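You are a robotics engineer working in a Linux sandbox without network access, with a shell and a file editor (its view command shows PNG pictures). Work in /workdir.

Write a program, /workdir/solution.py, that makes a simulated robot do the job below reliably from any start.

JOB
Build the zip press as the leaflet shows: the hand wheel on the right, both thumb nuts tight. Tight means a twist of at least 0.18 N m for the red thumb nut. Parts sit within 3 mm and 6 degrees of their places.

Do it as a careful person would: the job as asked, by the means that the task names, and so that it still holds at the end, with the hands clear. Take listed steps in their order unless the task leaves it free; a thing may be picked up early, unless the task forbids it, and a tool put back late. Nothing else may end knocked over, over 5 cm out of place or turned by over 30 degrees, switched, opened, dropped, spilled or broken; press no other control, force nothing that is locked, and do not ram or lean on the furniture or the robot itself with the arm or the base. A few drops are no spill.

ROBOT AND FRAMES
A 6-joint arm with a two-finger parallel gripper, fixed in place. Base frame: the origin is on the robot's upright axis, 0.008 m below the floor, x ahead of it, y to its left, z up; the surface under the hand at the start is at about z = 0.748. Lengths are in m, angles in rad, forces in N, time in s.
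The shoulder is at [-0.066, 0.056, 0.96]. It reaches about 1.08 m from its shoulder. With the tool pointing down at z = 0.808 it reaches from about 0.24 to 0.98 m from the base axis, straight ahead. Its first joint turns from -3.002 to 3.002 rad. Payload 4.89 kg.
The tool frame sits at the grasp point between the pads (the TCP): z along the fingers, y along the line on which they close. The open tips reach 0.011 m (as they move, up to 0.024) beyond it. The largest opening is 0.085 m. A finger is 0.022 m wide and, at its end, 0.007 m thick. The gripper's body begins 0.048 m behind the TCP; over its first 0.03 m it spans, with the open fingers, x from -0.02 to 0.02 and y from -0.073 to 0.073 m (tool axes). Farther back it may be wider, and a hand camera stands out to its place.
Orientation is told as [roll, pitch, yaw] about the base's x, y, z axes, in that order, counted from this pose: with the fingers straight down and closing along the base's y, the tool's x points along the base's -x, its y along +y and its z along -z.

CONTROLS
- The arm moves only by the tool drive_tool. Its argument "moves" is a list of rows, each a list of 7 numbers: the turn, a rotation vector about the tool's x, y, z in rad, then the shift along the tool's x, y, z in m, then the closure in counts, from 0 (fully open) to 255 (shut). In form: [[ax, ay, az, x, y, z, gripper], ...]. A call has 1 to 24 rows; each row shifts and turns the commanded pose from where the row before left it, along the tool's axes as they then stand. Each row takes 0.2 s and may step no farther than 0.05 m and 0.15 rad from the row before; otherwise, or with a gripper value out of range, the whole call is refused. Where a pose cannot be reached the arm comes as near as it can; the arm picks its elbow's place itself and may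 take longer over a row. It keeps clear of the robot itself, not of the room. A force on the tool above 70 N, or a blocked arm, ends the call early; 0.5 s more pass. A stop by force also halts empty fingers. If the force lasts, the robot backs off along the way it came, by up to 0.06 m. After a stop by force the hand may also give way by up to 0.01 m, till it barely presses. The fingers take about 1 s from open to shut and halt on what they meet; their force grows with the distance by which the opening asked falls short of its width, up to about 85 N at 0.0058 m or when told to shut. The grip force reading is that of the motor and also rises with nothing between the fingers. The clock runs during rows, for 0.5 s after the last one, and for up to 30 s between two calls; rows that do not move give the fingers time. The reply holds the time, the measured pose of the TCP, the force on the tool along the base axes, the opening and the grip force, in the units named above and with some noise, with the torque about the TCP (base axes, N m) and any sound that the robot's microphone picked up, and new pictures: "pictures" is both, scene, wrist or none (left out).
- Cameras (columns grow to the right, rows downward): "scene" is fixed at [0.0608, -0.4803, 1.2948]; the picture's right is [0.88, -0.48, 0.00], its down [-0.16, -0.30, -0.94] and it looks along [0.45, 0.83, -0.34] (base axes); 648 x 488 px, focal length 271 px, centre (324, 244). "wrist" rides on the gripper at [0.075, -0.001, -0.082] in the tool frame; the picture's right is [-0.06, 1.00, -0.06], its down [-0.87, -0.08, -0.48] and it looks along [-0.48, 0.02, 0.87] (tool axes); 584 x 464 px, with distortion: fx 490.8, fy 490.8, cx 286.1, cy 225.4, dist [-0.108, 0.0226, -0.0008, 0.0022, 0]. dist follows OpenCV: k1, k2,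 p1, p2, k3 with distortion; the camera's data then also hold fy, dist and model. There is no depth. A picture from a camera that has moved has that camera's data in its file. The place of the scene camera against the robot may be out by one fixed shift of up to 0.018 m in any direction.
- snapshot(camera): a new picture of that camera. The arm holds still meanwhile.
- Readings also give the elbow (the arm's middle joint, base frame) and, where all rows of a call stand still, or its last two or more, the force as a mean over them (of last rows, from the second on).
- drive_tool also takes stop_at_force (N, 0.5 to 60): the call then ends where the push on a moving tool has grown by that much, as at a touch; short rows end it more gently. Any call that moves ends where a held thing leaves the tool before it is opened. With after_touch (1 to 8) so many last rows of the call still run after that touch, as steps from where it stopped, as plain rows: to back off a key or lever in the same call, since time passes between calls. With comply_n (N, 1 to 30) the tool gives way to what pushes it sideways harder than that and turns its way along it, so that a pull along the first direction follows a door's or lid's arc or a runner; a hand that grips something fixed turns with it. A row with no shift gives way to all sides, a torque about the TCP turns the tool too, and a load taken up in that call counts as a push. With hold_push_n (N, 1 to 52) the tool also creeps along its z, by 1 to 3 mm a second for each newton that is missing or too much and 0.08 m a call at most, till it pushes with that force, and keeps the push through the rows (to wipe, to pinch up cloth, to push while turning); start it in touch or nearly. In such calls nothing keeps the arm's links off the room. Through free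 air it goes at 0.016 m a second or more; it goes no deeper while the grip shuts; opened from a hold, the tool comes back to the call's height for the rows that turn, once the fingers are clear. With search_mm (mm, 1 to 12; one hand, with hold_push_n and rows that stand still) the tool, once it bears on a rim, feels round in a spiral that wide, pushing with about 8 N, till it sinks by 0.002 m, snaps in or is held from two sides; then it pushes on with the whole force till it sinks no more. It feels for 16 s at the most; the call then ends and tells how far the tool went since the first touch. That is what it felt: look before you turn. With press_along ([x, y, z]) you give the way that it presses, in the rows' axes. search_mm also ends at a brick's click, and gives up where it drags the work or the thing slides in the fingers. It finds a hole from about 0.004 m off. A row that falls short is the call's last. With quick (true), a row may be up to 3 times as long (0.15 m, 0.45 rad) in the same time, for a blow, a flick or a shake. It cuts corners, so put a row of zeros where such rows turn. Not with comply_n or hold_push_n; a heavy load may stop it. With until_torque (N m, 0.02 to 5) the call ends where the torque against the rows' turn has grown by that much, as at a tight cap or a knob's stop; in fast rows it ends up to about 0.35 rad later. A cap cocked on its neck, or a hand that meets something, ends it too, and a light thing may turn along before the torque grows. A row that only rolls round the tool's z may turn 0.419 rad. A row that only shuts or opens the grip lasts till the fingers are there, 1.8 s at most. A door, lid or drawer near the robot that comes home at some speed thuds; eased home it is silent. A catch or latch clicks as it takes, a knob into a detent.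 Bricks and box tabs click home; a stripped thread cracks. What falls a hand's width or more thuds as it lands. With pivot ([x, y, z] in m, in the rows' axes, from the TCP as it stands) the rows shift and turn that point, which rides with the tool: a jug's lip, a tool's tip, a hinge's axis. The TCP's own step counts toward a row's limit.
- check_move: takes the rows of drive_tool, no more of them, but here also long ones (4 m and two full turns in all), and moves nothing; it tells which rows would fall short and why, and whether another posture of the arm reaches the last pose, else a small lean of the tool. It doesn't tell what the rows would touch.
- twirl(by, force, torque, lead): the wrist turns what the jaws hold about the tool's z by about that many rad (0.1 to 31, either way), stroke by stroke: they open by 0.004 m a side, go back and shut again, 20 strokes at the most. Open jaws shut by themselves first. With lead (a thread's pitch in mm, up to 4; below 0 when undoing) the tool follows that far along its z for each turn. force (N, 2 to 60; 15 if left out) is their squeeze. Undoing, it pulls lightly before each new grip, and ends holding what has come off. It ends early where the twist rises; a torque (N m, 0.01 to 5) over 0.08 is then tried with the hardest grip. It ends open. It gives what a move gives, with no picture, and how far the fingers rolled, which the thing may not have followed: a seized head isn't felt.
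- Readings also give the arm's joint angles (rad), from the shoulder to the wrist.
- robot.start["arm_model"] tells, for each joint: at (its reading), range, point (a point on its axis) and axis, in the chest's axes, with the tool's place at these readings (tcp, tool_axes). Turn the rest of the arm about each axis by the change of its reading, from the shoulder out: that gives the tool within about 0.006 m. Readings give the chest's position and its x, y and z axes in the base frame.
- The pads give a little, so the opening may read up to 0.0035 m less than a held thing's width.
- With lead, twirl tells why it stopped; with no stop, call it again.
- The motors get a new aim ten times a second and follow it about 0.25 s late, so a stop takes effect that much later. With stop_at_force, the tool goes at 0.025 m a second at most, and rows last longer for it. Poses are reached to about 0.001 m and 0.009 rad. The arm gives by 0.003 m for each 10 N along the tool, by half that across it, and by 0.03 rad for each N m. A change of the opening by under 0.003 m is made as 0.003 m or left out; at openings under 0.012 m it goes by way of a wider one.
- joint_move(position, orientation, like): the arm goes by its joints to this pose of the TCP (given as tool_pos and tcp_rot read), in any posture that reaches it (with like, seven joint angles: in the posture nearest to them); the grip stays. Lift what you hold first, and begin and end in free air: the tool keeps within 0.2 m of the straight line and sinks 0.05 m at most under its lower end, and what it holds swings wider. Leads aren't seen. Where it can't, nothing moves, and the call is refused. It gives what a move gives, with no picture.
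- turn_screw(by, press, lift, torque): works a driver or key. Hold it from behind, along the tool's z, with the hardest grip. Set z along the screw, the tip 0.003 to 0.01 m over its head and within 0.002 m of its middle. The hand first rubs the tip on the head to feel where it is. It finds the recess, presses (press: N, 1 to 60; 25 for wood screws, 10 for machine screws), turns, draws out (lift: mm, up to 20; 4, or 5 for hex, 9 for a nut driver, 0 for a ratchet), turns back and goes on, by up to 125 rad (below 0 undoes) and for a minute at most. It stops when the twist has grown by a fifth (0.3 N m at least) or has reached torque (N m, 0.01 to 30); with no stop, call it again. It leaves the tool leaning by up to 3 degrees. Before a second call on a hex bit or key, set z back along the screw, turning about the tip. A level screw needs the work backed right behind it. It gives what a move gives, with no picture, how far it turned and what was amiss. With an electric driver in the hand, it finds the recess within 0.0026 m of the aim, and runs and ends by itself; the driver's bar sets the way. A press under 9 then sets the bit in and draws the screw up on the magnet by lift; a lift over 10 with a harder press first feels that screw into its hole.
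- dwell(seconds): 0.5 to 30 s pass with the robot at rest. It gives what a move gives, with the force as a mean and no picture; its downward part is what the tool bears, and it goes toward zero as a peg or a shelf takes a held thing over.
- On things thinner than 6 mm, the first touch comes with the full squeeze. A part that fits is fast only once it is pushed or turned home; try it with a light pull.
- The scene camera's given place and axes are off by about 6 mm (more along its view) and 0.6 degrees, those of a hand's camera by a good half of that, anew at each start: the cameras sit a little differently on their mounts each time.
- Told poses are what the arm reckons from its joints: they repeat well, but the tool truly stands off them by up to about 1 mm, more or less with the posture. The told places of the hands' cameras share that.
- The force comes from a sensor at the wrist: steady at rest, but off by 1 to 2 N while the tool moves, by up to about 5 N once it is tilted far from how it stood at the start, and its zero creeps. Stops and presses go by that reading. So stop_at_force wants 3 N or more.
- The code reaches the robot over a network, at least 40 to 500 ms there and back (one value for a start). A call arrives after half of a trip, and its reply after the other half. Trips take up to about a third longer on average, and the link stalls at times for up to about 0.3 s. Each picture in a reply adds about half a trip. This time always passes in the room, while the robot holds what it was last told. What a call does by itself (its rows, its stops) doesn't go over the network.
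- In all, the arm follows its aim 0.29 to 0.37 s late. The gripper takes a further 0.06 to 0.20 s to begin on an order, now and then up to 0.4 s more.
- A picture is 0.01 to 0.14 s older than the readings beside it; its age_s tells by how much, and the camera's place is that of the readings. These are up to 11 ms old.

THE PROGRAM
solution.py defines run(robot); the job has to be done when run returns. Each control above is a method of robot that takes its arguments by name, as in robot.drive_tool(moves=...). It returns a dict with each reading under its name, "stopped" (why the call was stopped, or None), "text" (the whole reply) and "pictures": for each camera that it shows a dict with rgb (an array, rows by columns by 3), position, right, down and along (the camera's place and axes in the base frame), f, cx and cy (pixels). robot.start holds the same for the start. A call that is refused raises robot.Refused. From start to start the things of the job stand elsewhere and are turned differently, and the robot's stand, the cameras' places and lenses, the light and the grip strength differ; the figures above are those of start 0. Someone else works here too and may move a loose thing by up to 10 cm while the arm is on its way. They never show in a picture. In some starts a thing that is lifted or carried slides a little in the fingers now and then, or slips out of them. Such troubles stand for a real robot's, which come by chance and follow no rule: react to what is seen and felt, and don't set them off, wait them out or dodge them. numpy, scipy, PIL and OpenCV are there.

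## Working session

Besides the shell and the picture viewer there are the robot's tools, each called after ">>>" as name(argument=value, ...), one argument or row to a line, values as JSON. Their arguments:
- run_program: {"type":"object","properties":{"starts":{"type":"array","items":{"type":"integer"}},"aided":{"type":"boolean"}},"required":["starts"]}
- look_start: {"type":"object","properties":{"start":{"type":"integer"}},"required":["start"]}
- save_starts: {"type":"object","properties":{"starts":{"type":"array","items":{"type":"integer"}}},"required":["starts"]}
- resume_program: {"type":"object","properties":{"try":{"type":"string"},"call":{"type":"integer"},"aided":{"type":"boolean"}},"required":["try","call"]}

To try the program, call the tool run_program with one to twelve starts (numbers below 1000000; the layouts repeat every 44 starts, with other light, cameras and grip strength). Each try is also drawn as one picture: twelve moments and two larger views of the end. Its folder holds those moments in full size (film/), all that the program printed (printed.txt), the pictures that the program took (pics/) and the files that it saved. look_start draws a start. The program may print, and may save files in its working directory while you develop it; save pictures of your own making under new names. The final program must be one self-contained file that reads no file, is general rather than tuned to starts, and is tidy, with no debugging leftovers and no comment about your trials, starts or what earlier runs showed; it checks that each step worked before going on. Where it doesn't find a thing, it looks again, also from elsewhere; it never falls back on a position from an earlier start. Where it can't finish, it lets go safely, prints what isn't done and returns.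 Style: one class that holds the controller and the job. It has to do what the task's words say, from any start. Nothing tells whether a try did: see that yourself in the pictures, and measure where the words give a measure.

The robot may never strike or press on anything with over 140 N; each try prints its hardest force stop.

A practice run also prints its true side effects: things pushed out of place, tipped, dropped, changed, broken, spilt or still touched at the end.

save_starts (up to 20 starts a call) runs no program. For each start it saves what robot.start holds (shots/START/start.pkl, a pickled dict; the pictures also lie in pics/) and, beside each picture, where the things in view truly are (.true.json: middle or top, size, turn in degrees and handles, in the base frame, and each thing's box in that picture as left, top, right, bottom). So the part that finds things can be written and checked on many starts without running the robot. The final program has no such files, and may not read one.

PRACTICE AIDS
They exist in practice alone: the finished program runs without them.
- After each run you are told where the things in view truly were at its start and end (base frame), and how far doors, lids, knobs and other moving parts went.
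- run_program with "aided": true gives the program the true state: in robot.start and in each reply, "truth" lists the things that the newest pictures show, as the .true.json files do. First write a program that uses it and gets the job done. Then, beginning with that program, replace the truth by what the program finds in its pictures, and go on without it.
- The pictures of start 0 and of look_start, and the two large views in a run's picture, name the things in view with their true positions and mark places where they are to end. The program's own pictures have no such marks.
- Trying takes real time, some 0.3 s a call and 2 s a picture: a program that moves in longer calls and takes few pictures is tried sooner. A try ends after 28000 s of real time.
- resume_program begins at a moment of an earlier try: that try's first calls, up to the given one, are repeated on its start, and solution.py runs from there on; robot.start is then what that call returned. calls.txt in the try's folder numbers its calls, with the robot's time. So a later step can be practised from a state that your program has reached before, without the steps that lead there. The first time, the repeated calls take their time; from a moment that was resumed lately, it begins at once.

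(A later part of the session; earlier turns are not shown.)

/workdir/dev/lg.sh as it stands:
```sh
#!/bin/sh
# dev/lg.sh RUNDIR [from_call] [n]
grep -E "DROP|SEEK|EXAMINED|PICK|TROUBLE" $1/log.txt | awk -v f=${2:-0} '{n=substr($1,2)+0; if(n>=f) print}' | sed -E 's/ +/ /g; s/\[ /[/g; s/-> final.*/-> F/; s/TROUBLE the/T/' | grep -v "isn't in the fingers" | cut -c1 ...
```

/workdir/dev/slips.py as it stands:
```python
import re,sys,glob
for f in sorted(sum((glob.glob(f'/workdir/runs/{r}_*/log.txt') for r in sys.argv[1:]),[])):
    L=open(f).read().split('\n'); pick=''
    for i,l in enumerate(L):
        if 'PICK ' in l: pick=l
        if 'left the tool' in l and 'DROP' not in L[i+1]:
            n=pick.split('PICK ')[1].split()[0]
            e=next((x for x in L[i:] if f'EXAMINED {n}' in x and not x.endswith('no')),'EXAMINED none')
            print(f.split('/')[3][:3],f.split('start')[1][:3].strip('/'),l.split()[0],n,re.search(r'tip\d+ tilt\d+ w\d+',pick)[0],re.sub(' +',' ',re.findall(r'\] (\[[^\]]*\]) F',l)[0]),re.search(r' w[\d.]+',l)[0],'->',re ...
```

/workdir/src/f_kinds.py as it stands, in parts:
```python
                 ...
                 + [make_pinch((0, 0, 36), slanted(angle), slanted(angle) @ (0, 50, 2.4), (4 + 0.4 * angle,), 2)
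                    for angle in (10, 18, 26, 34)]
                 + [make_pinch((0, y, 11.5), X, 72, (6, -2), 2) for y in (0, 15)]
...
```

```bash
cd /workdir && cat src/h_job.py; cat dev/build.sh; cat dev/tail.py
```

```text
    # ------------------------------------------------------------ planning

    def grasps(self, part):
        """Yields the ways to take a part where it lies, the plainest first."""
        kind, options = part.kind, []
        own_tilt = min(round(angle_between(part.place[:3, 2], Z) / DEG), 55)
        tilts = {sign * tilt for sign in SIDES for tilt in (0, 10, 20, 28, 35, 45, 55, own_tilt)}
        leans = {0, kind.lean, -kind.lean}
        for turn, pinch in product(range(kind.turns), kind.pinches):
            place = part.place @ turned(Z * 2 * np.pi * turn / kind.turns)
            slope = abs(place[2, :3] @ pinch.axis)
            if slope > (0.2 if kind.turns > 2 else 0.75):
                continue
            for side, tilt, lean, depth, play in product(SIDES, tilts, leans, pinch.depths, (0.012, 0.006)):
                cost = (pinch.cost + 6 * slope + abs(tilt) / 12 + abs(lean) / 4 + (pinch.depths[0] - depth) / 0.005
                        + 0.7 * (play < 0.01))
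                options.append((cost, place, pinch, side, tilt, lean, depth, play))
        for cost, place, pinch, side, tilt, lean, depth, play in sorted(options, key=lambda option: option[0]):
            width, across = pinch.width * self.scale, side * place[:3, :3] @ pinch.axis
            along = rot(across * tilt * DEG) @ unit(across * across[2] - Z)
            pads = pose(apply(place, pinch.middle * self.scale), np.c_[np.cross(across, along), across, along])
            back = pose(Z * (depth * self.scale - tip_reach(width)))
            yield Record(cost=cost, tool=pads @ turned(X * lean * DEG) @ back, hold=inv(pads @ back) @ place,
                         width=width, opening=min(width + play, FULL_OPENING))

    def room_to_take(self, part, grasp):
        """The least clearance while the hand comes to a part and shuts."""
        way = [grasp.tool @ pose(-Z * back) for back in np.linspace(0, APPROACH, 4)]
        room = 1
        for tool, width in [(tool, grasp.opening) for tool in way] + [(grasp.tool, grasp.width)]:
            room = min(room, self.room(tool, width, part))
            if room < MM:
                return room
        fouls = (room_between(fingers_at(width), tool @ pose(X * side * 2 * MM), part.shape, part.place, MM) < 0
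                 for tool, side, width in product(way, SIDES, (grasp.width + 3 * MM, grasp.opening)))
        return -1 if any(fouls) else room

    def way_out(self, part, grasp):
        """Shifts, straight up if that can be, that get a part free without its catching on anything; or None."""
        sides = [flat(angle) for angle in np.arange(8) * np.pi / 4]
        ways = ([[Z * LIFT]] + [[0.04 * Z + 0.02 * side] for side in sides]
                + [[Z * rise, Z * rise + 0.03 * side] for rise in (0.02, 0.004) for side in sides])
        for way in ways:
            tools = [self.lifted(pose(shift) @ grasp.tool, 0) for shift in (0 * Z, *way, way[-1] + 0.035 * Z)]
            if all(self.room_for(part.shape, tool @ grasp.hold, MM, part) > -MM
                   and self.room(tool, grasp.width, part) > MM
                   for a, b in zip(tools, tools[1:]) for tool in steps(a, b, 0.009)):
                return [(tool - grasp.tool)[:3, 3] for tool in tools[1:-1]]
        return None

    def can_put(self, part, hold, width, target, lenient=False):
        """Whether the hand, holding a part so, can bring it to a target and let go of it there."""
        tool = pose(Z * lenient * target.tolerance / 2) @ target.place @ inv(hold)
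        if angle_between(tool[:3, 2], -Z) > target.tilt + lenient * (DEG + target.tilt / 10):
            return False
        leaving = [(tool @ pose(-Z * back), width + 8 * MM) for back in (0, APPROACH / 2, APPROACH)]
        coming = [(pose(shift) @ tool, width) for shift in (*target.way, (0, 0, 0))]
        return all(self.room(there, min(opening, FULL_OPENING), part) > 0.5 * MM for there, opening in leaving + coming)

    def leads_on(self, part, target):
        """Whether a part at a target is upright, or can be turned nearer to that from there."""
        if target.useful is None:
            with self.supposing([part], target.place):
                target.useful = bool(self.plan(part, self.parking(part, part.kind.ups[:target.rank])))
        return target.useful

    def plan(self, part, targets):
        """The best grasp that takes a part to one of the targets, or None. Targets are in order of preference."""
        best = None
        for grasp in self.grasps(part):
            if best and grasp.cost + targets[0].cost >= best.cost:
                break
            along = grasp.hold[2, :3]
            usable = [target for target in targets if -target.place[2, :3] @ along > np.cos(target.tilt)]
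            joints = joints_for(self.arm, grasp.tool) if usable else None
            if joints is None or bite(part.shape, grasp.hold, grasp.width) < LEAST_BITE:
                continue
            grasp.cost += 0.15 * abs(joints[5]) + 2 * self.distrust(grasp.tool, grasp.tool @ pose(-Z * APPROACH))
            if best and grasp.cost + usable[0].cost >= best.cost:
                continue
            room = self.room_to_take(part, grasp)
            grasp.lift = self.way_out(part, grasp) if room > MM else None
            if grasp.lift is None:
                continue
            grasp.target = next((target for target in usable if self.can_put(part, grasp.hold, grasp.width, target)
                                 and self.leads_on(part, target)), None)
            if grasp.target:
                tool = grasp.target.place @ inv(grasp.hold)
                grasp.cost += (grasp.target.cost + max(0, 6 - room / MM) ** 2 / 8 + self.distrust(tool)
                               + 0.15 * abs(joints_for(self.arm, tool)[5]))
                if best is None or grasp.cost < best.cost:
                    best = grasp
        return best

    def parking(self, part, ups=None):
        """Targets on free spots of the table within easy reach: upright if that can be, else nearer to it."""
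        spots = [apply(self.frame, (x, y, 0)) for x in np.arange(-0.35, 0.36, 0.035)
                 for y in np.arange(-0.27, 0.15, 0.035)]
        spots = np.array([spot for spot in spots if 0.42 < norm((spot - self.arm.base)[:2]) < 0.8])
        others = np.vstack([apply(thing.place, thing.shape.points[::5])[:, :2]
                            for thing in self.around(self.frame[:3, 3], 1, part)])
        free = norm(spots[:, None, :2] - others).min(1) - norm(np.ptp(part.shape.points, axis=0)) / 2
        now = self.tool if part is self.held else part.place
        costs = 30 * np.maximum(0.08 - free, 0) + 2 * norm(spots - self.frame[:3, 3]) + 2 * norm(spots - now[:3, 3])
        targets = []
        for _ in range(3):
            k = costs.argmin()
            for (rank, up), angle in product(enumerate(ups or part.kind.ups), np.arange(8) * np.pi / 4):
                place = turned(Z * angle) @ standing(part.shape, up)
                place = pose(spots[k] - centre(part.shape, place) * [1, 1, 0]) @ place
                if free[k] > 0.02:
                    targets.append(Record(place=place, way=[Z * LIFT], tilt=STEEPEST_TILT, force=5, final=False,
                                          threaded=False, tolerance=5 * MM, rank=rank, useful=None if rank else True,
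                                          cost=costs[k] + 12 * rank))
            costs[norm(spots - spots[k]) < 0.1] = np.inf
        return sorted(targets, key=lambda target: target.cost)

    # ------------------------------------------------------------ handling

    def measure_hold(self):
        """Measures how the held part sits between the fingers; tells whether it is seen there."""
        part, view = self.held, self.look()
        view.clear, results = view.inside, []
        screens = [(fingers_at(self.width), view.tool), *self.screens(view.tool[:3, 3])]
        for x, z, turn in ((0, 0, 0), (0, 4, 0), (4, 0, 0), (-4, 0, 0), (0, 8, 0), (0, 13, 0),
                           (0, 0, 1), (0, 6, -1), (0, 2, 10), (0, 2, -10)):
            guess = view.tool @ pose((x * MM, 0, z * MM), rot(Y * turn * DEG)) @ self.hold
            spread = [0.003, 0.0005, 0.003, 0.01, 0.1 if turn else 0, 0.01]
            place, match = fit([view], part.shape, guess, spread, (14, 9, 6, 4, 2), screens, view.tool[:3, :3])
            results.append((place, match - 0.04 * bool(turn)))
        place, match = max(results, key=lambda result: result[1])
        if match > 0.35:
            self.hold = inv(view.tool) @ place
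        return match > 0.35

    def grip(self, part, grasp):
        """Brings the hand to a part, with a last look on the way, and shuts it."""
        self.closure = closure_for(grasp.opening)
        self.travel(grasp.tool @ pose(-Z * APPROACH))
        view, points = self.look(), inner_points(part.shape.solids, part.place)
        if in_view(view, points, self.screens(points[0], part)).mean() > 0.4:
            seen = self.match(part, [view], [part.place], (0.002, 0.002, 0, 0, 0, 0.02 * (part.kind.turns < 3)))
            if seen.match < 0.3:
                raise RuntimeError(f'the {part.kind.label} is no longer where it was')
            grasp.tool, part.place = seen.place @ inv(part.place) @ grasp.tool, seen.place
        self.move([grasp.tool], 0.005, stop_at_force=6)
        self.set_jaws(grasp.width - SQUEEZE)
        self.held, self.hold, self.held_width, part.place = part, grasp.hold, grasp.width, None
        if abs(self.width - grasp.width) > 2.5 * MM:
            self.bad_poses.append(grasp.tool)
            self.let_go(part, grasp.opening)
            raise RuntimeError(f"the fingers didn't get a proper hold of the {part.kind.label}")
        self.measure_hold()

    def let_go(self, part, opening):
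        """Opens the fingers a little and draws them back from a part."""
        part.place = part.last = self.tool @ self.hold
        self.held = None
        self.set_jaws(min(opening, FULL_OPENING))
        self.move([self.aim @ pose(-Z * APPROACH)], 0.012)

    def lower(self, part, target):
        """Brings the held part along a target's way till it bears on its seat, feeling for it if it sticks."""
        self.travel(pose(target.way[0]) @ target.place @ inv(self.hold))
        for x, y in ((0, 0), (0, 0), (1, 1), (-1, -1), (1, -1), (-1, 1)):
            unseen = not self.measure_hold() and target.final
            off_axis = target.threaded and abs(self.hold[0, 3]) > 1.5 * MM
            if unseen or off_axis or not self.can_put(part, self.hold, self.held_width, target, lenient=True):
                raise RuntimeError(f'the {part.kind.label} has shifted too far in the fingers')
            tool = pose(self.frame[:3, :3] @ (x * MM, y * MM, 0)) @ target.place @ inv(self.hold)
            way = [pose(shift) @ tool for shift in target.way]
            self.move(way[:1], 0.01)
            if self.drive(way[1:] or way, 0.005, stop_at_force=target.force):
                self.drive([pose(-Z * 4 * MM) @ tool], 0.003 if target.force > 8 else 0.0015,
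                           stop_at_force=target.force)
                if (self.tool @ self.hold)[2, 3] - target.place[2, 3] < target.tolerance:
                    return
            self.move([there for there in way[::-1] if there[2, 3] > self.aim[2, 3] + MM] or way[:1], 0.01)
        self.bad_poses.append(target.place @ inv(self.hold))
        raise RuntimeError(f"the {part.kind.label} doesn't go down into its place")

    def screw_on(self, nut, target):
        """Turns the held nut down its stud till it is tight, and then tries it once more."""
        rolled, stops, grip = 0, 0, self.hold[2, 3]
        height = (self.tool @ self.hold)[2, 3] - target.place[2, 3]
        self.held, nut.place, nut.last = None, target.place, target.place
        for _ in range(8):
            self.take_readings(self.robot.twirl(by=31, force=15, torque=TIGHTENING_TORQUE, lead=PITCH / MM))
            self.reset_aim()
            self.closure = closure_for(self.width)
            rolled += abs(self.reply.get('fingers rolled', 0))
            left = height - PITCH * rolled / (2 * np.pi)
            stops = stops + 1 if 'rose to the torque' in self.reply['text'] else 0
            if stops == 2 or left < -5 * PITCH or self.width < self.held_width - SQUEEZE:
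                break
            upright = rot(Z * heading(-self.tool[:3, 0])) @ DOWN
            self.drive([pose(target.place[:3, 3] + Z * (grip + max(left - PITCH, 0)), upright)], 0.002, stop_at_force=8)
        self.move([pose(Z * APPROACH) @ self.aim], 0.012)
        if stops < 2:
            raise RuntimeError("the thumb nut doesn't come tight")

    def carry(self, part, lift, target):
        """Lifts the held part and puts it down at a target."""
        self.move([pose(shift) @ self.aim for shift in lift], 0.005, stop_at_force=20)
        self.lower(part, target)
        if target.threaded:
            self.screw_on(part, target)
        else:
            self.let_go(part, self.held_width + 8 * MM)
            part.place = part.last = target.place

    def drags(self, part):
        """Yields poses in which shut fingertips rest on a part's top, each with a free shift toward a good spot."""
        points = apply(part.place, part.shape.points)
        top = points[points[:, 2] > points[:, 2].max() - 2 * MM].mean(0)
        goal = self.frame[:3, 3] + 0.4 * (self.arm.base - self.frame[:3, 3])
        shifts = [0.05 * flat(heading(goal - top) + turn * DEG) for turn in (0, 45, -45, 90, -90, 135, -135, 180)]
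        shifts = [shift for shift in shifts if all(self.room_for(part.shape, place, MM, part) > -MM
                                                   for place in steps(part.place, pose(shift) @ part.place, 0.006))]
        for shift, tilt, turn in product(shifts + [0 * Z], (0, 20, 35, 50, 60), (0, 90, -90, 180)):
            axes = rot(Z * (heading(top - self.arm.base) + turn * DEG)) @ rot(-Y * tilt * DEG) @ DOWN
            tool = pose(top, axes) @ pose((-0.011 * bool(tilt), 0, -tip_reach(0)))
            if all(self.room(pose(way) @ tool, 0, part) > MM for way in (0.03 * Z, -0.008 * Z, shift / 2, shift)):
                yield tool, shift

    def drag(self, part):
        """Presses lightly on a part that can't be taken, so that it settles if tipped up, or else draws it along."""
        for tool, shift in islice(self.drags(part), 1):
            self.set_jaws(0)
            self.travel(pose(0.03 * Z) @ tool)
            if not self.drive([pose(-0.012 * Z) @ tool], 0.002, stop_at_force=4):
                self.drive([pose(shift) @ self.aim], 0.003, hold_push_n=5, press_along=list(-tool[2, :3]))
                self.reset_aim()
            self.move([pose(0.03 * Z) @ self.aim], 0.01)

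    def inspect(self, part, target):
        """Looks where a part has come to sit on the press, from more sides if one picture leaves a doubt."""
        points = inner_points(part.shape.solids, target.place)
        view = self.look_at(points, 0.22, 65, heading(-self.tool[:3, 0]), self.screens(points[0], part))
        seen = self.match(part, [view] if view else [], [target.place], (0.0005, 0.0005, 0.003, 0, 0, 0))
        if seen.match > LIKELY and overhang(part.shape, seen.place, target.place) < 1.5 * MM:
            part.place = target.place
        elif not self.examine(part, target.place):
            part.place = None

    def sits(self, part, target):
        return part.place is not None and overhang(part.shape, part.place, target.place) < 2 * MM

    def recover(self):
        """Gets the hand empty and clear after something went wrong. A part that is stuck is left where it is."""
        self.drive([self.raised(self.aim, 0.13)], 0.005, stop_at_force=20)
        if self.held and self.reply['stopped']:
            self.let_go(self.held, self.width + 8 * MM)
        elif self.held:
            self.set_aside(self.held)

    def set_aside(self, part):
        """Puts the held part down by feel, on a free spot if there is one."""
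        for target in self.parking(part) + self.parking(part, [-self.hold[2, :3]]):
            above = pose(Z * 0.06) @ target.place @ inv(self.hold)
            if self.can_put(part, self.hold, self.width, target, lenient=True) and (route := self.route(above)):
                self.move(route, CARRYING_PACE)
                break
        self.drive([pose(-Z * (self.height_of(self.aim) + 0.01)) @ self.aim], 0.003, stop_at_force=5)
        self.let_go(part, self.width + 0.012)

    # ------------------------------------------------------------ the job

    def leaflet_steps(self):
        """The parts' places in the leaflet's order, each with the way that leads into it and the push it may take."""
        def step(name, where, place, way, force):
            return Record(name=name, label=f'{where} {KINDS[name].label}'.strip(), tilt=KINDS[name].tilt, force=force,
                          place=self.frame @ pose(np.array(place) * MM * self.scale), final=True, useful=True, cost=0,
                          threaded=name == 'nut', tolerance=THREAD if name == 'nut' else 1.5 * MM,
                          way=[self.frame[:3, :3] @ (0, y, z) * MM * self.scale for y, z in way])

        job, sides = [], (('left', -1), ('right', 1))
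        for level, foot, roller in (('lower', PLATE_TOP, 'silver'), ('upper', PLATE_TOP + BLOCK_HEIGHT, 'orange')):
            rise = POST_TOP - foot
            job += [step('block', f'{level} {word}', (POST_X * side, 0, foot), [(0, rise + 22), (0, rise + 3)], 12)
                    for word, side in sides]
            job.append(step(roller, '', (0, 0, foot + AXLE_IN_BLOCK), [(0, rise + 18), (0, 15)], 12))
        seat = POST_TOP - BRIDGE_UNDER
        job.append(step('bridge', '', (0, 0, seat), [(0, 40), (0, 18)], 12))
        job += [step('nut', word, (POST_X * side, -POST_Y * side, seat + BRIDGE_TOP), [(0, 25), (0, 10)], 6)
                for word, side in sides]
        return job + [step('shelf', '', (0, PIN_Y, PLATE_TOP), [(-20, 35), (-20, 23.5), (0, 23.5)], 6)]

    def next_move(self, target, preferred=None):
        """The part to move next on the way to a step, and the grasp for it if there is one."""
        loose = [thing for thing in self.things if thing.loose and thing.name in PARTS]
        parts = [part for part in loose if part.name == target.name]
        if all(part.place is None for part in parts):
            self.locate(parts[0])
        parts = sorted((part for part in parts if part.place is not None),
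                       key=lambda part: (part is not preferred, gap(part.place, self.frame)[0]))
        loose = [other for other in loose if other.place is not None]
        in_the_way = [other for other in loose if other.name != target.name and any(
            room_between(parts[0].shape, pose(shift) @ target.place, other.shape, other.place, 0.01) < 3 * MM
            for shift in (*target.way, (0, 0, 0)))]
        if not in_the_way:
            for part in parts:
                if grasp := self.plan(part, [target]):
                    return part, grasp
        parts = in_the_way or parts
        for part in parts:
            if grasp := self.plan(part, self.parking(part)):
                return part, grasp
        return self.freeing_move(parts[0])

    def freeing_move(self, part):
        """The neighbour to put aside, and the grasp for it, if neighbours keep a part from being taken."""
        others = [other for other in self.around(part.place[:3, 3], 0.15, part) if other.loose and other.name in PARTS]
        others.sort(key=lambda other: room_between(part.shape, part.place, other.shape, other.place, 0.1))
        with self.supposing(others, None):
            helps = others and self.plan(part, self.parking(part))
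        for other in others if helps else []:
            if grasp := self.plan(other, self.parking(other)):
                return other, grasp
        return part, None

    def advance(self, target):
        """Makes one move toward a step; tells whether the step is then done."""
        for thing in self.things:
            if thing.place is None and thing.last is not None:
                self.seek(thing)
        for part in self.things:
            if part.loose and part.name == target.name and not target.threaded and self.sits(part, target):
                part.loose = False
                return True
        meant, grasp = self.next_move(target)
        self.locate(meant, grasp and heading(-grasp.tool[:3, 0]))
        part, grasp = self.next_move(target, meant)
        if part is not meant:
            return False
        if grasp is None:
            self.drag(part)
            raise RuntimeError(f"the {part.kind.label} can't be taken as it lies")
        x, y, z = apply(inv(target.place), part.place[:3, 3])
        self.grip(part, grasp)
        if grasp.target.threaded and np.hypot(x, y) < 2 * MM and abs(z) < THREAD:
            self.screw_on(part, target)
        else:
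            self.carry(part, grasp.lift, grasp.target)
        if grasp.target.final:
            self.inspect(part, target)
            if not self.sits(part, target):
                raise RuntimeError(f"the {part.kind.label} isn't seen in its place")
            part.loose = False
        return grasp.target.final

    def persist(self, label, action, tries):
        """Repeats an action till it succeeds, getting clear after each mishap; gives up if one mishap keeps coming."""
        mishaps = []
        for _ in range(tries):
            try:
                if mishaps:
                    self.recover()
                if action():
                    return True
                mishaps = []
            except (RuntimeError, self.robot.Refused) as mishap:
                print(f'{label}: {mishap}')
                mishaps.append(str(mishap))
                if mishaps.count(mishaps[-1]) == 5:
                    break
        return False

    def withdraw(self):
        self.recover()
        self.closure = 0
        return self.drive([self.raised(self.aim, 0.25)], 0.03)

    def build(self):
        if not self.persist('survey', self.survey, 3):
            print('Not done: the work could not be surveyed, so no part is fitted.')
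            return
        job = self.leaflet_steps()
        while job and self.persist(job[0].label, lambda: self.advance(job[0]), 24):
            job.pop(0)
        self.persist('withdrawing', self.withdraw, 3)
        print('Not done: ' + ', '.join(step.label for step in job) if job else 'The zip press is built.')


def run(robot):
    ZipPressBuilder(robot).build()
#!/bin/sh
# dev/build.sh [final]
cd /workdir
if [ "$1" = final ]; then cat src/*.py > solution.py; else cat src/*.py dev/tail.py $@ > solution.py; fi
python3 -m py_compile solution.py && wc -l solution.py


# ======== development logging ========
import pickle, time, traceback
np.set_printoptions(precision=1, suppress=True, linewidth=200)
_LOG = open('log.txt', 'w', buffering=1)
_STD = ('t','tool_pos','tcp_rot','contact_force','ft_torque','gripper_width','gripper_force','joint angles','elbow','chest position','chest axes',"joints allow a turn about the tool's z of",'mean force')
class _Robot:
    def __init__(s, robot): s.r = robot; s.start = robot.start; s.Refused = robot.Refused; s.n = 0; s.pic = 0; s.t = 0; s.b = None; s.notes = []
    def __getattr__(s, name):
        def call(**k):
            r = getattr(s.r, name)(**k); s.n += 1
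            if name == 'snapshot': s.pic += 1; s.truth = r.get('truth'); s.truth = s.truth['things'] if isinstance(s.truth, dict) else s.truth; return r
            if 'tool_pos' not in r: return r
            s.t = r['t']; F = s.b.frame if s.b.frame is not None else np.eye(4)
            extra = [l.split(': the force on the tool changed')[0][:160] for l in r['text'].split('\n') if l.split(':')[0] not in _STD]
            o = {a: b for a, b in k.items() if a != 'moves'}
            if extra or o or len(k.get('moves', [])) == 1:
                s.log(f"   {name[:5]}{len(k.get('moves', []))} {list(o.values())} {apply(inv(F), r['tool_pos'])*1e3} F{F[:3,:3].T@r['contact_force']} w{r['gripper_width']*1e3:.1f} g{r['gripper_force']:.0f} {extra or ''}")
            return r
        return call
    def log(s, t): _LOG.write(f'[{s.n} p{s.pic} {s.t:.0f}s] {t}\n')
def _rel(b, P):
    Q = inv(b.frame) @ P
    return f'{Q[:3,3]*1e3} yaw{heading(Q[:3,0])/DEG:.0f} tip{angle_between(Q[:3,2], Z)/DEG:.0f}'
class _Dev(ZipPressBuilder):
    kept = []
    def look(s):
        v = super().look(); s.kept.append(dict(pic=s.robot.pic, width=s.width, hold=s.hold, held=s.held and s.held.name, things=[(t.name, t.place, t.loose) for t in s.things])); return v
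    def survey(s):
        r = super().survey(); s.states[s.robot.n] = ('survey', pickle.dumps({k: v for k, v in vars(s).items() if k not in ('robot', 'states')})); s.robot.log(f'survey scale {s.scale:.4f} frame {s.frame[:3,3]*1e3} yaw {heading(s.frame[:3,0])/DEG:.1f} mount {s.mount_error[:3,3]*1e3} missing {[t.name for t in s.things if t.place is None]}'); return r
    def match(s, thing, views, g, *a):
        r = super().match(thing, views, g, *a)
        if r.match > .3 or len(g) == 1: s.robot.log(f'  match {thing.name} {r.match:.2f} v{len(views)} g{len(g)} {_rel(s, r.place)}' + (f' moved {s.frame[:3,:3].T@(r.place-g[0])[:3,3]*1e3}' if len(g) == 1 else ''))
        return r
    exams = []
    def examine(s, part, hint):
        p = s.robot.pic; last = part.last; s.robot.log(f'EXAMINE {part.name} {_rel(s, hint)}'); r = super().examine(part, hint)
        s.exams.append(dict(index=[i for i, t in enumerate(s.things) if t is part][0], hint=hint, last=last, pics=list(range(p + 1, s.robot.pic + 1)), result=part.place if r else None))
        s.robot.log(f"EXAMINED {part.name} {_rel(s, part.place) if r else 'no'}"); return r
    def drag(s, part):
        s.robot.log(f'PICK-PRESS {part.name} {_rel(s, part.place)}'); return super().drag(part)
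    def seek(s, part):
        s.robot.log(f'SEEK {part.name}'); return super().seek(part)
    def measure_hold(s, *a):
        w = s.held_width; G = s.hold; global fit; f0 = fit; ms = []
        def f(*a, **k): r = f0(*a, **k); ms.append(r[1]); return r
        fit = f
        try: return super().measure_hold(*a)
        finally: fit = f0; s.robot.log(f'  hold {max(ms or [0]):.2f} w{(s.width-w)*1e3:.1f} at {s.hold[:3,3]*1e3} d{(s.hold-G)[:3,3]*1e3} {rotvec(s.hold[:3,:3]@G[:3,:3].T)/DEG}')
    def grip(s, part, g):
        s.robot.log(f"PICK {part.name} {_rel(s, part.place)} tilt{angle_between(g.tool[:3,2],-Z)/DEG:.0f} w{g.width*1e3:.0f}/{g.opening*1e3:.0f} cost{g.cost:.1f} -> {'final' if g.target.final else 'PARK'} {_rel(s, g.target.place)}")
        if not g.target.final: s.robot.notes.append('park ' + part.name)
        return super().grip(part, g)
    def lower(s, part, t):
        r = super().lower(part, t); s.robot.log(f'  lowered {(inv(t.place)@s.tool@s.hold)[:3,3]*1e3}'); return r
    def advance(s, t):
        s.robot.log('STEP ' + t.label); s.states[s.robot.n] = (t.label, pickle.dumps({k: v for k, v in vars(s).items() if k not in ('robot', 'states')}))
        try: return super().advance(t)
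        except RuntimeError as e: s.robot.log(f'TROUBLE {e}'); raise
def run(robot):
    r = _Robot(robot); r.b = b = _Dev(r); b.states = {}; t = time.process_time()
    try: b.build()
    finally:
        print([len(r.notes)], 'parks, cpu', round(time.process_time() - t))
        if b.frame is not None: print('frame', (b.frame[:3,3]*1e3), round(heading(b.frame[:3,0])/DEG, 1), round(b.scale, 3))
        pickle.dump(dict(states=b.states, kept=b.kept, exams=b.exams), open('log.pkl', 'wb'))
import builtins
def print(*a):
    t = ' '.join(map(str, a))
    if t.startswith(('Not done', 'The zip', '[')): builtins.print(t[:200])
    _LOG.write(('[0] TROUBLE ' if t.startswith(('scramble', 'tip', 'survey', 'withdraw')) else 'PRINT ') + t + '\n')
```

```bash
cd /workdir && sed -i 's/for angle in (10, 18, 26, 34)\]/for angle in (10, 18, 26)]/' src/f_kinds.py && grep -n "10, 18, 26" src/f_kinds.py && dev/build.sh && mkdir -p old/src_v8 && cp src/*.py old/src_v8/
```

```text
34:                    for angle in (10, 18, 26)]
1654 solution.py
```

>>> run_program(
  starts=[93,94,95,96,97,98,99,100,101,102,103,104],
)

```text
start 93: the program ran to its end; ended at 1148 s after 565 calls; force stops 1, the hardest at 97 N; side effects: press nut on the floor; picture: runs/030_start93/film.png
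truly, at the start (base frame, m): blue bearing block middle [0.83, -0.246, 0.76], turned -87.0 degrees; blue bearing block middle [0.76, 0.238, 0.76], turned 79.0 degrees; blue bearing block middle [0.519, 0.098, 0.76], turned 112.0 degrees; blue bearing block middle [0.499, 0.291, 0.76], turned -150.0 degrees; silver drive roller middle [0.492, -0.322, 0.775], turned -52.0 degrees; orange rubber roller middle [0.662, 0.071, 0.775], turned -107.0 degrees; yellow bridge plate middle [0.743, -0.232, 0.755], turned 106.0 degrees; white feed shelf middle [0.722, -0.536, 0.766], turned 68.0 degrees; red thumb nut middle [0.746, 0.178, 0.753], turned -125.0 degrees; wooden roller rest middle [0.483, -0.312, 0.762], turned -52.0 degrees
truly, at the end (base frame, m): blue bearing block middle [0.666, -0.215, 0.8], turned -89.0 degrees; silver drive roller middle [0.665, -0.171, 0.78], turned -89.0 degrees; orange rubber roller middle [0.664, -0.157, 0.809], turned 91.0 degrees; yellow bridge plate middle [0.665, -0.158, 0.825], turned 91.0 degrees; white feed shelf middle [0.722, -0.536, 0.766], turned 68.0 degrees; red thumb nut middle [0.681, -0.099, 0.842], turned -138.0 degrees; leaflet middle [0.995, -0.144, 0.875], turned -92.0 degrees; wooden roller rest middle [0.661, 0.071, 0.762], turned -107.0 degrees
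Not done: right thumb nut, feed shelf
[1] parks, cpu 130

start 94: the program ran to its end; ended at 837 s after 250 calls; force stops 0; side effects: none; picture: runs/030_start94/film.png
truly, at the start (base frame, m): blue bearing block middle [0.674, 0.506, 0.748], turned -173.0 degrees; blue bearing block middle [0.473, 0.288, 0.748], turned 6.0 degrees; blue bearing block middle [0.609, 0.724, 0.748], turned -155.0 degrees; blue bearing block middle [0.625, 0.561, 0.748], turned 116.0 degrees; silver drive roller middle [0.807, 0.066, 0.764], turned -38.0 degrees; orange rubber roller middle [0.394, 0.603, 0.764], turned -87.0 degrees; yellow bridge plate middle [0.728, 0.409, 0.743], turned 160.0 degrees; white feed shelf middle [0.867, 0.306, 0.755], turned 82.0 degrees; red thumb nut middle [0.537, 0.606, 0.742], turned 88.0 degrees; red thumb nut middle [0.578, 0.653, 0.742], turned 28.0 degrees; wooden roller rest middle [0.395, 0.603, 0.75], turned -87.0 degrees
truly, at the end (base frame, m): blue bearing block middle [0.611, 0.408, 0.76], turned 128.0 degrees; blue bearing block middle [0.684, 0.316, 0.76], turned -52.0 degrees; blue bearing block middle [0.684, 0.316, 0.789], turned 128.0 degrees; blue bearing block middle [0.611, 0.407, 0.789], turned 128.0 degrees; silver drive roller middle [0.655, 0.351, 0.769], turned -52.0 degrees; yellow bridge plate middle [0.647, 0.362, 0.814], turned -51.0 degrees; white feed shelf middle [0.614, 0.335, 0.766], turned 128.0 degrees; red thumb nut middle [0.624, 0.417, 0.831], turned 148.0 degrees; red thumb nut middle [0.67, 0.305, 0.831], turned 84.0 degrees; tumbler middle [0.434, 0.15, 0.78], turned 115.0 degrees; wooden roller rest middle [0.796, 0.075, 0.75], turned -38.0 degrees; leaflet middle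 [0.922, 0.586, 0.864], turned -49.0 degrees; wooden roller rest middle [0.395, 0.603, 0.75], turned -87.0 degrees
The zip press is built.
[0] parks, cpu 84

start 95: the program ran to its end; ended at 870 s after 265 calls; force stops 0; side effects: none; picture: runs/030_start95/film.png
truly, at the start (base frame, m): blue bearing block middle [0.403, 0.444, 0.765], turned -151.0 degrees; blue bearing block middle [0.495, 0.511, 0.765], turned 155.0 degrees; blue bearing block middle [0.335, 0.597, 0.765], turned -40.0 degrees; blue bearing block middle [0.664, 0.575, 0.765], turned -176.0 degrees; silver drive roller middle [0.619, 0.124, 0.78], turned -12.0 degrees; orange rubber roller middle [0.418, 0.6, 0.78], turned -64.0 degrees; yellow bridge plate middle [0.864, 0.331, 0.759], turned 126.0 degrees; white feed shelf middle [0.564, 0.558, 0.771], turned 44.0 degrees; red thumb nut middle [0.454, 0.697, 0.758], turned -75.0 degrees; red thumb nut middle [0.295, 0.704, 0.758], turned 8.0 degrees; wooden roller rest middle [0.605, 0.126, 0.767], turned -12.0 degrees
truly, at the end (base frame, m): blue bearing block middle [0.538, 0.465, 0.777], turned 131.0 degrees; blue bearing block middle [0.538, 0.465, 0.806], turned 131.0 degrees; blue bearing block middle [0.617, 0.375, 0.806], turned -49.0 degrees; blue bearing block middle [0.617, 0.375, 0.777], turned 131.0 degrees; silver drive roller middle [0.587, 0.409, 0.785], turned -49.0 degrees; yellow bridge plate middle [0.578, 0.421, 0.832], turned 131.0 degrees; white feed shelf middle [0.544, 0.391, 0.783], turned 131.0 degrees; red thumb nut middle [0.551, 0.476, 0.849], turned 12.0 degrees; red thumb nut middle [0.604, 0.364, 0.849], turned 76.0 degrees; wooden roller rest middle [0.419, 0.6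, 0.767], turned -64.0 degrees; wooden roller rest middle [0.605, 0.126, 0.767], turned -12.0 degrees; tumbler middle [0.23, 0.41, 0.796], turned 37.0 degrees; leaflet middle [0.763, 0.739, 0.874], turned -51.0 degrees
The zip press is built.
[0] parks, cpu 93

start 96: the program ran to its end; ended at 825 s after 250 calls; force stops 0; side effects: none; picture: runs/030_start96/film.png
truly, at the start (base frame, m): blue bearing block middle [0.137, 0.71, 0.748], turned -141.0 degrees; blue bearing block middle [0.305, 0.469, 0.748], turned 101.0 degrees; blue bearing block middle [0.507, 0.873, 0.748], turned -155.0 degrees; blue bearing block middle [0.483, 0.693, 0.748], turned 56.0 degrees; silver drive roller middle [0.62, 0.365, 0.763], turned -17.0 degrees; orange rubber roller middle [0.421, 0.644, 0.763], turned -69.0 degrees; yellow bridge plate middle [0.627, 0.52, 0.743], turned -35.0 degrees; white feed shelf middle [0.512, 0.272, 0.754], turned -24.0 degrees; red thumb nut middle [0.236, 0.457, 0.741], turned -61.0 degrees; red thumb nut middle [0.275, 0.701, 0.741], turned -20.0 degrees; wooden roller rest middle [0.607, 0.368, 0.75], turned -17.0 degrees; tumbler middle [0.857, 0.245, 0.779], turned 151.0 degrees
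truly, at the end (base frame, m): blue bearing block middle [0.418, 0.526, 0.788], turned 140.0 degrees; blue bearing block middle [0.418, 0.526, 0.759], turned 140.0 degrees; blue bearing block middle [0.506, 0.451, 0.759], turned 140.0 degrees; silver drive roller middle [0.472, 0.48, 0.768], turned -41.0 degrees; yellow bridge plate middle [0.463, 0.488, 0.812], turned -40.0 degrees; white feed shelf middle [0.436, 0.456, 0.765], turned -40.0 degrees; red thumb nut middle [0.429, 0.538, 0.829], turned 78.0 degrees; red thumb nut middle [0.495, 0.439, 0.829], turned 123.0 degrees; wooden roller rest middle [0.42, 0.644, 0.75], turned -69.0 degrees; wooden roller rest middle [0.608, 0.371, 0.75], turned -19.0 degrees; leaflet middle [0.732, 0.7, 0.875], turned -40.0 degrees
The zip press is built.
[1] parks, cpu 87

start 97: the program ran to its end; ended at 798 s after 226 calls; force stops 0; side effects: none; picture: runs/030_start97/film.png
truly, at the start (base frame, m): blue bearing block middle [0.41, 0.455, 0.761], turned 14.0 degrees; blue bearing block middle [0.665, 0.476, 0.761], turned -99.0 degrees; blue bearing block middle [0.618, 0.53, 0.761], turned -22.0 degrees; blue bearing block middle [0.491, 0.662, 0.761], turned -56.0 degrees; silver drive roller middle [0.806, 0.1, 0.777], turned -48.0 degrees; orange rubber roller middle [0.454, 0.58, 0.777], turned -52.0 degrees; yellow bridge plate middle [0.798, 0.324, 0.756], turned 80.0 degrees; white feed shelf middle [0.967, 0.213, 0.767], turned 58.0 degrees; red thumb nut middle [0.625, 0.601, 0.754], turned -45.0 degrees; red thumb nut middle [0.573, 0.736, 0.754], turned 98.0 degrees
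truly, at the end (base frame, m): blue bearing block middle [0.623, 0.43, 0.802], turned -47.0 degrees; blue bearing block middle [0.624, 0.431, 0.773], turned -47.0 degrees; blue bearing block middle [0.705, 0.345, 0.773], turned -47.0 degrees; silver drive roller middle [0.674, 0.378, 0.781], turned -47.0 degrees; yellow bridge plate middle [0.664, 0.388, 0.827], turned -47.0 degrees; white feed shelf middle [0.633, 0.358, 0.779], turned 134.0 degrees; red thumb nut middle [0.636, 0.442, 0.844], turned -13.0 degrees; red thumb nut middle [0.692, 0.334, 0.844], turned 116.0 degrees; tumbler middle [0.351, 0.276, 0.792], turned -121.0 degrees; wooden roller rest middle [0.798, 0.111, 0.763], turned -48.0 degrees; wooden roller rest middle [0.455, 0.58, 0.763], turned -52.0 degrees; leaflet middle [0.92, 0.563, 0.871], turned -34.0 degrees
The zip press is built.
[0] parks, cpu 82

start 98: the program ran to its end; ended at 872 s after 253 calls; force stops 0; side effects: none; picture: runs/030_start98/film.png
truly, at the start (base frame, m): blue bearing block middle [0.67, 0.236, 0.759], turned 173.0 degrees; blue bearing block middle [0.499, 0.46, 0.759], turned 9.0 degrees; blue bearing block middle [0.306, 0.67, 0.759], turned 165.0 degrees; blue bearing block middle [0.46, 0.543, 0.759], turned 78.0 degrees; silver drive roller middle [0.726, 0.072, 0.775], turned -60.0 degrees; orange rubber roller middle [0.304, 0.478, 0.775], turned -28.0 degrees; yellow bridge plate middle [0.83, 0.254, 0.754], turned -41.0 degrees; white feed shelf middle [0.469, 0.061, 0.766], turned -114.0 degrees; red thumb nut middle [0.627, 0.392, 0.753], turned 80.0 degrees; red thumb nut middle [0.408, 0.598, 0.753], turned -105.0 degrees; wooden roller rest middle [0.303,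 0.477, 0.761], turned -28.0 degrees; tumbler middle [0.23, 0.334, 0.791], turned -75.0 degrees; leaflet middle [0.745, 0.59, 0.888], turned -44.0 degrees
truly, at the end (base frame, m): blue bearing block middle [0.518, 0.36, 0.771], turned 132.0 degrees; blue bearing block middle [0.596, 0.272, 0.771], turned -48.0 degrees; silver drive roller middle [0.566, 0.306, 0.78], turned -48.0 degrees; orange rubber roller middle [0.556, 0.315, 0.809], turned -49.0 degrees; yellow bridge plate middle [0.557, 0.316, 0.825], turned -49.0 degrees; white feed shelf middle [0.524, 0.288, 0.777], turned -49.0 degrees; red thumb nut middle [0.53, 0.371, 0.842], turned -121.0 degrees; red thumb nut middle [0.583, 0.26, 0.842], turned 30.0 degrees; tumbler middle [0.23, 0.334, 0.791], turned -75.0 degrees; wooden roller rest middle [0.719, 0.083, 0.761], turned -60.0 degrees; wooden roller rest middle [0.303, 0.476, 0.761], turned -28.0 degrees; leaflet middle [0.745, 0.59, 0.888], turned -44.0 degrees
The zip press is built.
[0] parks, cpu 81

start 99: the program ran to its end; ended at 1038 s after 289 calls; force stops 0; side effects: none; picture: runs/030_start99/film.png
truly, at the start (base frame, m): blue bearing block middle [0.601, 0.386, 0.758], turned 99.0 degrees; blue bearing block middle [0.487, 0.222, 0.758], turned 23.0 degrees; blue bearing block middle [0.167, 0.437, 0.758], turned 78.0 degrees; blue bearing block middle [0.599, 0.568, 0.758], turned -117.0 degrees; silver drive roller middle [0.688, 0.027, 0.773], turned -48.0 degrees; orange rubber roller middle [0.309, 0.44, 0.773], turned -80.0 degrees; yellow bridge plate middle [0.905, 0.165, 0.753], turned 117.0 degrees; white feed shelf middle [0.752, 0.248, 0.764], turned 6.0 degrees; red thumb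 nut middle [0.686, 0.395, 0.751], turned -56.0 degrees; red thumb nut middle [0.556, 0.463, 0.751], turned -122.0 degrees; tumbler middle [0.48, 0.046, 0.79], turned -59.0 degrees; wooden roller rest middle [0.679, 0.036, 0.76], turned -48.0 degrees
truly, at the end (base frame, m): blue bearing block middle [0.554, 0.342, 0.769], turned 134.0 degrees; blue bearing block middle [0.633, 0.26, 0.769], turned 134.0 degrees; blue bearing block middle [0.634, 0.26, 0.798], turned 134.0 degrees; blue bearing block middle [0.554, 0.343, 0.798], turned -46.0 degrees; silver drive roller middle [0.603, 0.29, 0.778], turned -46.0 degrees; yellow bridge plate middle [0.594, 0.301, 0.822], turned -46.0 degrees; white feed shelf middle [0.564, 0.272, 0.776], turned -46.0 degrees; red thumb nut middle [0.566, 0.354, 0.839], turned 168.0 degrees; red thumb nut middle [0.621, 0.249, 0.839], turned 80.0 degrees; tumbler middle [0.48, 0.046, 0.79], turned -59.0 degrees; wooden roller rest middle [0.679, 0.036, 0.76], turned -48.0 degrees; leaflet middle [0.782, 0.574, 0.879], turned -46.0 degrees; wooden roller rest middle [0.31, 0.44, 0.76], turned -80.0 degrees
The zip press is built.
[0] parks, cpu 110

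start 100: the program ran to its end; ended at 2617 s after 765 calls; force stops 0; side effects: none; picture: runs/030_start100/film.png
truly, at the start (base frame, m): blue bearing block middle [0.232, 0.735, 0.762], turned 21.0 degrees; blue bearing block middle [0.149, 0.568, 0.762], turned 84.0 degrees; blue bearing block middle [0.447, 0.617, 0.762], turned -170.0 degrees; blue bearing block middle [0.097, 0.747, 0.762], turned 113.0 degrees; silver drive roller middle [0.651, 0.35, 0.778], turned -41.0 degrees; orange rubber roller middle [0.266, 0.591, 0.778], turned -50.0 degrees; yellow bridge plate middle [0.522, 0.288, 0.757], turned 124.0 degrees; white feed shelf middle [0.591, 0.559, 0.769], turned 22.0 degrees; red thumb nut middle [0.285, 0.724, 0.756], turned -128.0 degrees; red thumb nut middle [0.513, 0.834, 0.756], turned -69.0 degrees; wooden roller rest middle [0.266, 0.592, 0.764], turned -50.0 degrees
truly, at the end (base frame, m): blue bearing block middle [0.515, 0.481, 0.774], turned -39.0 degrees; blue bearing block middle [0.424, 0.554, 0.803], turned 141.0 degrees; blue bearing block middle [0.424, 0.554, 0.774], turned 141.0 degrees; blue bearing block middle [0.515, 0.481, 0.803], turned 141.0 degrees; silver drive roller middle [0.481, 0.509, 0.783], turned -39.0 degrees; orange rubber roller middle [0.469, 0.518, 0.812], turned 141.0 degrees; yellow bridge plate middle [0.469, 0.517, 0.828], turned 141.0 degrees; white feed shelf middle [0.362, 0.361, 0.769], turned -86.0 degrees; red thumb nut middle [0.435, 0.567, 0.845], turned -42.0 degrees; red thumb nut middle [0.504, 0.467, 0.845], turned -19.0 degrees; leaflet middle [0.714, 0.697, 0.871], turned -51.0 degrees; wooden roller rest middle [0.64, 0.359, 0.764], turned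 -41.0 degrees; wooden roller rest middle [0.266, 0.592, 0.764], turned -50.0 degrees
Not done: feed shelf
[1] parks, cpu 879

start 101: the program ran to its end; ended at 772 s after 243 calls; force stops 0; side effects: none; picture: runs/030_start101/film.png
truly, at the start (base frame, m): blue bearing block middle [0.16, 0.537, 0.764], turned 101.0 degrees; blue bearing block middle [0.216, 0.694, 0.764], turned -54.0 degrees; blue bearing block middle [0.345, 0.743, 0.764], turned -77.0 degrees; blue bearing block middle [0.295, 0.846, 0.764], turned 132.0 degrees; silver drive roller middle [0.543, 0.202, 0.779], turned -56.0 degrees; orange rubber roller middle [0.312, 0.671, 0.779], turned -69.0 degrees; yellow bridge plate middle [0.787, 0.345, 0.759], turned -42.0 degrees; white feed shelf middle [0.582, 0.522, 0.77], turned 140.0 degrees; red thumb nut middle [0.41, 0.565, 0.757], turned 100.0 degrees; red thumb nut middle [0.502, 0.668, 0.757], turned 80.0 degrees; wooden roller rest middle [0.534, 0.213, 0.766], turned -56.0 degrees; wooden roller rest middle [0.313, 0.671, 0.766], turned -69.0 degrees
truly, at the end (base frame, m): blue bearing block middle [0.558, 0.42, 0.776], turned 137.0 degrees; blue bearing block middle [0.471, 0.501, 0.805], turned -43.0 degrees; blue bearing block middle [0.471, 0.501, 0.776], turned -43.0 degrees; blue bearing block middle [0.558, 0.42, 0.805], turned 137.0 degrees; silver drive roller middle [0.524, 0.452, 0.784], turned -43.0 degrees; yellow bridge plate middle [0.514, 0.462, 0.83], turned -43.0 degrees; white feed shelf middle [0.485, 0.43, 0.782], turned 137.0 degrees; red thumb nut middle [0.483, 0.513, 0.847], turned -21.0 degrees; red thumb nut middle [0.546, 0.408, 0.847], turned -54.0 degrees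; wooden roller rest middle [0.534, 0.214, 0.766], turned -57.0 degrees; wooden roller rest middle [0.313, 0.671, 0.766], turned -69.0 degrees; leaflet middle [0.687, 0.738, 0.884], turned -41.0 degrees
The zip press is built.
[0] parks, cpu 86

start 102: the program ran to its end; ended at 865 s after 246 calls; force stops 0; side effects: none; picture: runs/030_start102/film.png
truly, at the start (base frame, m): blue bearing block middle [0.583, 0.331, 0.749], turned -130.0 degrees; blue bearing block middle [0.491, 0.597, 0.749], turned 39.0 degrees; blue bearing block middle [0.536, 0.464, 0.749], turned 67.0 degrees; blue bearing block middle [0.677, 0.729, 0.749], turned 66.0 degrees; silver drive roller middle [0.859, 0.165, 0.764], turned -83.0 degrees; orange rubber roller middle [0.582, 0.618, 0.764], turned -60.0 degrees; yellow bridge plate middle [0.809, 0.46, 0.744], turned -83.0 degrees; white feed shelf middle [0.948, 0.312, 0.755], turned -111.0 degrees; red thumb nut middle [0.701, 0.514, 0.743], turned 120.0 degrees; red thumb nut middle [0.655, 0.679, 0.743], turned 99.0 degrees
truly, at the end (base frame, m): blue bearing block middle [0.686, 0.443, 0.76], turned -51.0 degrees; blue bearing block middle [0.686, 0.443, 0.788], turned -51.0 degrees; blue bearing block middle [0.755, 0.356, 0.76], turned 129.0 degrees; silver drive roller middle [0.73, 0.389, 0.769], turned -51.0 degrees; yellow bridge plate middle [0.721, 0.4, 0.811], turned 129.0 degrees; white feed shelf middle [0.688, 0.375, 0.766], turned -51.0 degrees; red thumb nut middle [0.698, 0.453, 0.828], turned -159.0 degrees; red thumb nut middle [0.742, 0.346, 0.828], turned 151.0 degrees; tumbler middle [0.601, 0.146, 0.781], turned 29.0 degrees; wooden roller rest middle [0.857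, 0.178, 0.751], turned -83.0 degrees; wooden roller rest middle [0.582, 0.617, 0.751], turned -60.0 degrees; leaflet middle [0.989, 0.59, 0.876], turned -51.0 degrees
The zip press is built.
[1] parks, cpu 88

start 103: the program ran to its end; ended at 847 s after 249 calls; force stops 0; side effects: none; picture: runs/030_start103/film.png
truly, at the start (base frame, m): blue bearing block middle [0.638, 0.612, 0.758], turned 33.0 degrees; blue bearing block middle [0.105, 0.757, 0.758], turned 40.0 degrees; blue bearing block middle [0.315, 0.509, 0.758], turned 168.0 degrees; blue bearing block middle [0.004, 0.595, 0.758], turned -130.0 degrees; silver drive roller middle [0.675, 0.428, 0.773], turned -8.0 degrees; orange rubber roller middle [0.391, 0.661, 0.773], turned -10.0 degrees; yellow bridge plate middle [0.498, 0.279, 0.753], turned 89.0 degrees; white feed shelf middle [0.432, 0.296, 0.764], turned 90.0 degrees; red thumb nut middle [0.203, 0.745, 0.752], turned -132.0 degrees; red thumb nut middle [0.248, 0.751, 0.752], turned 30.0 degrees; wooden roller rest middle [0.392, 0.662, 0.76], turned -10.0 degrees
truly, at the end (base frame, m): blue bearing block middle [0.523, 0.482, 0.77], turned -39.0 degrees; blue bearing block middle [0.436, 0.553, 0.77], turned 141.0 degrees; silver drive roller middle [0.491, 0.509, 0.778], turned -39.0 degrees; yellow bridge plate middle [0.48, 0.518, 0.821], turned 141.0 degrees; white feed shelf middle [0.454, 0.486, 0.776], turned 141.0 degrees; red thumb nut middle [0.513, 0.47, 0.838], turned 148.0 degrees; red thumb nut middle [0.446, 0.566, 0.838], turned -11.0 degrees; wooden roller rest middle [0.391, 0.662, 0.76], turned -10.0 degrees; wooden roller rest middle [0.663, 0.43, 0.76], turned -8.0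 degrees; leaflet middle [0.715, 0.745, 0.869], turned -35.0 degrees
The zip press is built.
[0] parks, cpu 59

start 104: the program ran to its end; ended at 824 s after 224 calls; force stops 0; side effects: none; picture: runs/030_start104/film.png
truly, at the start (base frame, m): blue bearing block middle [0.482, 0.287, 0.755], turned -6.0 degrees; blue bearing block middle [0.354, 0.576, 0.755], turned 119.0 degrees; blue bearing block middle [0.41, 0.687, 0.755], turned -77.0 degrees; blue bearing block middle [0.681, 0.623, 0.755], turned -44.0 degrees; silver drive roller middle [0.886, 0.241, 0.77], turned -51.0 degrees; orange rubber roller middle [0.526, 0.701, 0.77], turned -40.0 degrees; yellow bridge plate middle [0.632, 0.171, 0.75], turned -177.0 degrees; white feed shelf middle [0.77, 0.462, 0.761], turned -22.0 degrees; red thumb nut middle [0.6, 0.545, 0.748], turned 8.0 degrees; red thumb nut middle [0.617, 0.589, 0.748], turned -5.0 degrees; tumbler middle [0.298, 0.334, 0.787], turned 156.0 degrees
truly, at the end (base frame, m): blue bearing block middle [0.58, 0.471, 0.767], turned -47.0 degrees; blue bearing block middle [0.58, 0.471, 0.795], turned 133.0 degrees; blue bearing block middle [0.659, 0.387, 0.767], turned -47.0 degrees; silver drive roller middle [0.629, 0.419, 0.775], turned -47.0 degrees; yellow bridge plate middle [0.62, 0.428, 0.82], turned 133.0 degrees; white feed shelf middle [0.589, 0.4, 0.773], turned -47.0 degrees; red thumb nut middle [0.592, 0.482, 0.837], turned 86.0 degrees; red thumb nut middle [0.647, 0.376, 0.837], turned 55.0 degrees; tumbler middle [0.298, 0.334, 0.787], turned 156.0 degrees; wooden roller rest middle [0.526, 0.701, 0.757], turned -40.0 degrees; wooden roller rest middle [0.877, 0.25, 0.757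], turned -51.0 degrees; leaflet middle [0.888, 0.661, 0.87], turned -49.0 degrees
The zip press is built.
[0] parks, cpu 79
```

```bash
cd /workdir; dev/lg.sh runs/030_start93 | grep -v -- "-> F" | cut -c1-200 | head -40; echo; dev/lg.sh runs/030_start100 | grep -v -- "-> F" | cut -c1-200| head -70
```

```text
[66 p27 131s] SEEK block
[79 p33 163s] EXAMINED block [-186.8 -85.4 -0. ] yaw14 tip0
[218 p71 599s] SEEK nut
[255 p89 666s] EXAMINED nut [-542.8 -290.7 12.4] yaw-91 tip90
[257 p90 680s] PICK nut [-542.6 -291. 12.4] yaw-90 tip90 tilt0 w25/37 cost14.4 -> PARK [-249. -125.9 5.3] yaw134 tip47
[265 p92 699s] SEEK nut
[319 p119 780s] SEEK nut
[367 p143 850s] T thumb nut is nowhere to be seen
[368 p143 855s] SEEK nut
[416 p167 921s] T thumb nut is nowhere to be seen
[417 p167 926s] SEEK nut
[465 p191 996s] T thumb nut is nowhere to be seen
[466 p191 1001s] SEEK nut
[514 p215 1070s] T thumb nut is nowhere to be seen
[515 p215 1075s] SEEK nut
[563 p239 1142s] T thumb nut is nowhere to be seen

[63 p26 138s] T fingers didn't get a proper hold of the bearing block
[73 p30 163s] EXAMINED block [-313.8 100.5 -0. ] yaw69 tip0
[214 p67 627s] PICK nut [-165.7 273.8 0. ] yaw40 tip0 tilt10 w25/37 cost1.7 -> PARK [-140. 115. 0.] yaw39 tip0
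[258 p79 879s] EXAMINED shelf [68.4 109.4 -0. ] yaw61 tip0
[266 p82 900s] T feed shelf has shifted too far in the fingers
[279 p86 936s] EXAMINED shelf [51. -255.7 -0. ] yaw39 tip0
[287 p88 956s] SEEK shelf
[301 p94 1013s] EXAMINED shelf no
[308 p97 1050s] EXAMINED shelf no
[338 p112 1136s] EXAMINED shelf no
[345 p115 1175s] EXAMINED shelf no
[376 p130 1271s] EXAMINED shelf no
[382 p133 1301s] EXAMINED shelf no
[382 p133 1301s] SEEK shelf
[413 p148 1383s] EXAMINED shelf no
[420 p151 1423s] EXAMINED shelf no
[451 p166 1513s] EXAMINED shelf no
[457 p169 1539s] EXAMINED shelf no
[457 p169 1539s] T feed shelf is nowhere to be seen
[458 p169 1557s] SEEK shelf
[489 p184 1626s] EXAMINED shelf no
[496 p187 1666s] EXAMINED shelf no
[528 p202 1765s] EXAMINED shelf no
[535 p205 1803s] EXAMINED shelf no
[535 p205 1803s] T feed shelf is nowhere to be seen
[536 p205 1823s] SEEK shelf
[566 p220 1893s] EXAMINED shelf no
[573 p223 1934s] EXAMINED shelf no
```

```bash
cd /workdir && python3 dev/slips.py 030 | cut -c1-220
```

```text
030 100 [286 shelf tip0 tilt0 w4 [-43.1 -71.1 154.4]  w0.0 ->  none
030 103 [100 block tip0 tilt0 w19 [-204.8 7.1 158.1]  w14.5 ->   [-255.6 22.9 0. ] yaw33 tip0
030 93 [65 block tip0 tilt0 w20 [-153.4 -64.8 159.3]  w14.9 ->   [-186.8 -85.4 -0. ] yaw14 tip0
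030 93 [217 nut tip0 tilt0 w25 [-164.3 74.6 149.2]  w19.9 ->   [-542.8 -290.7 12.4] yaw-91 tip90
030 93 [264 nut tip90 tilt0 w25 [-457.6 -206. 154.1]  w19.6 ->  none
030 99 [108 block tip0 tilt0 w20 [-59.3 6.1 151.8]  w14.4 ->   [-15. 179. -0.] yaw117 tip0
030 99 [250 shelf tip0 tilt0 w4 [-12.3 -89.3 119.7]  w0.0 ->   [ 58.9 -119. 0.2] yaw-174 tip1
```

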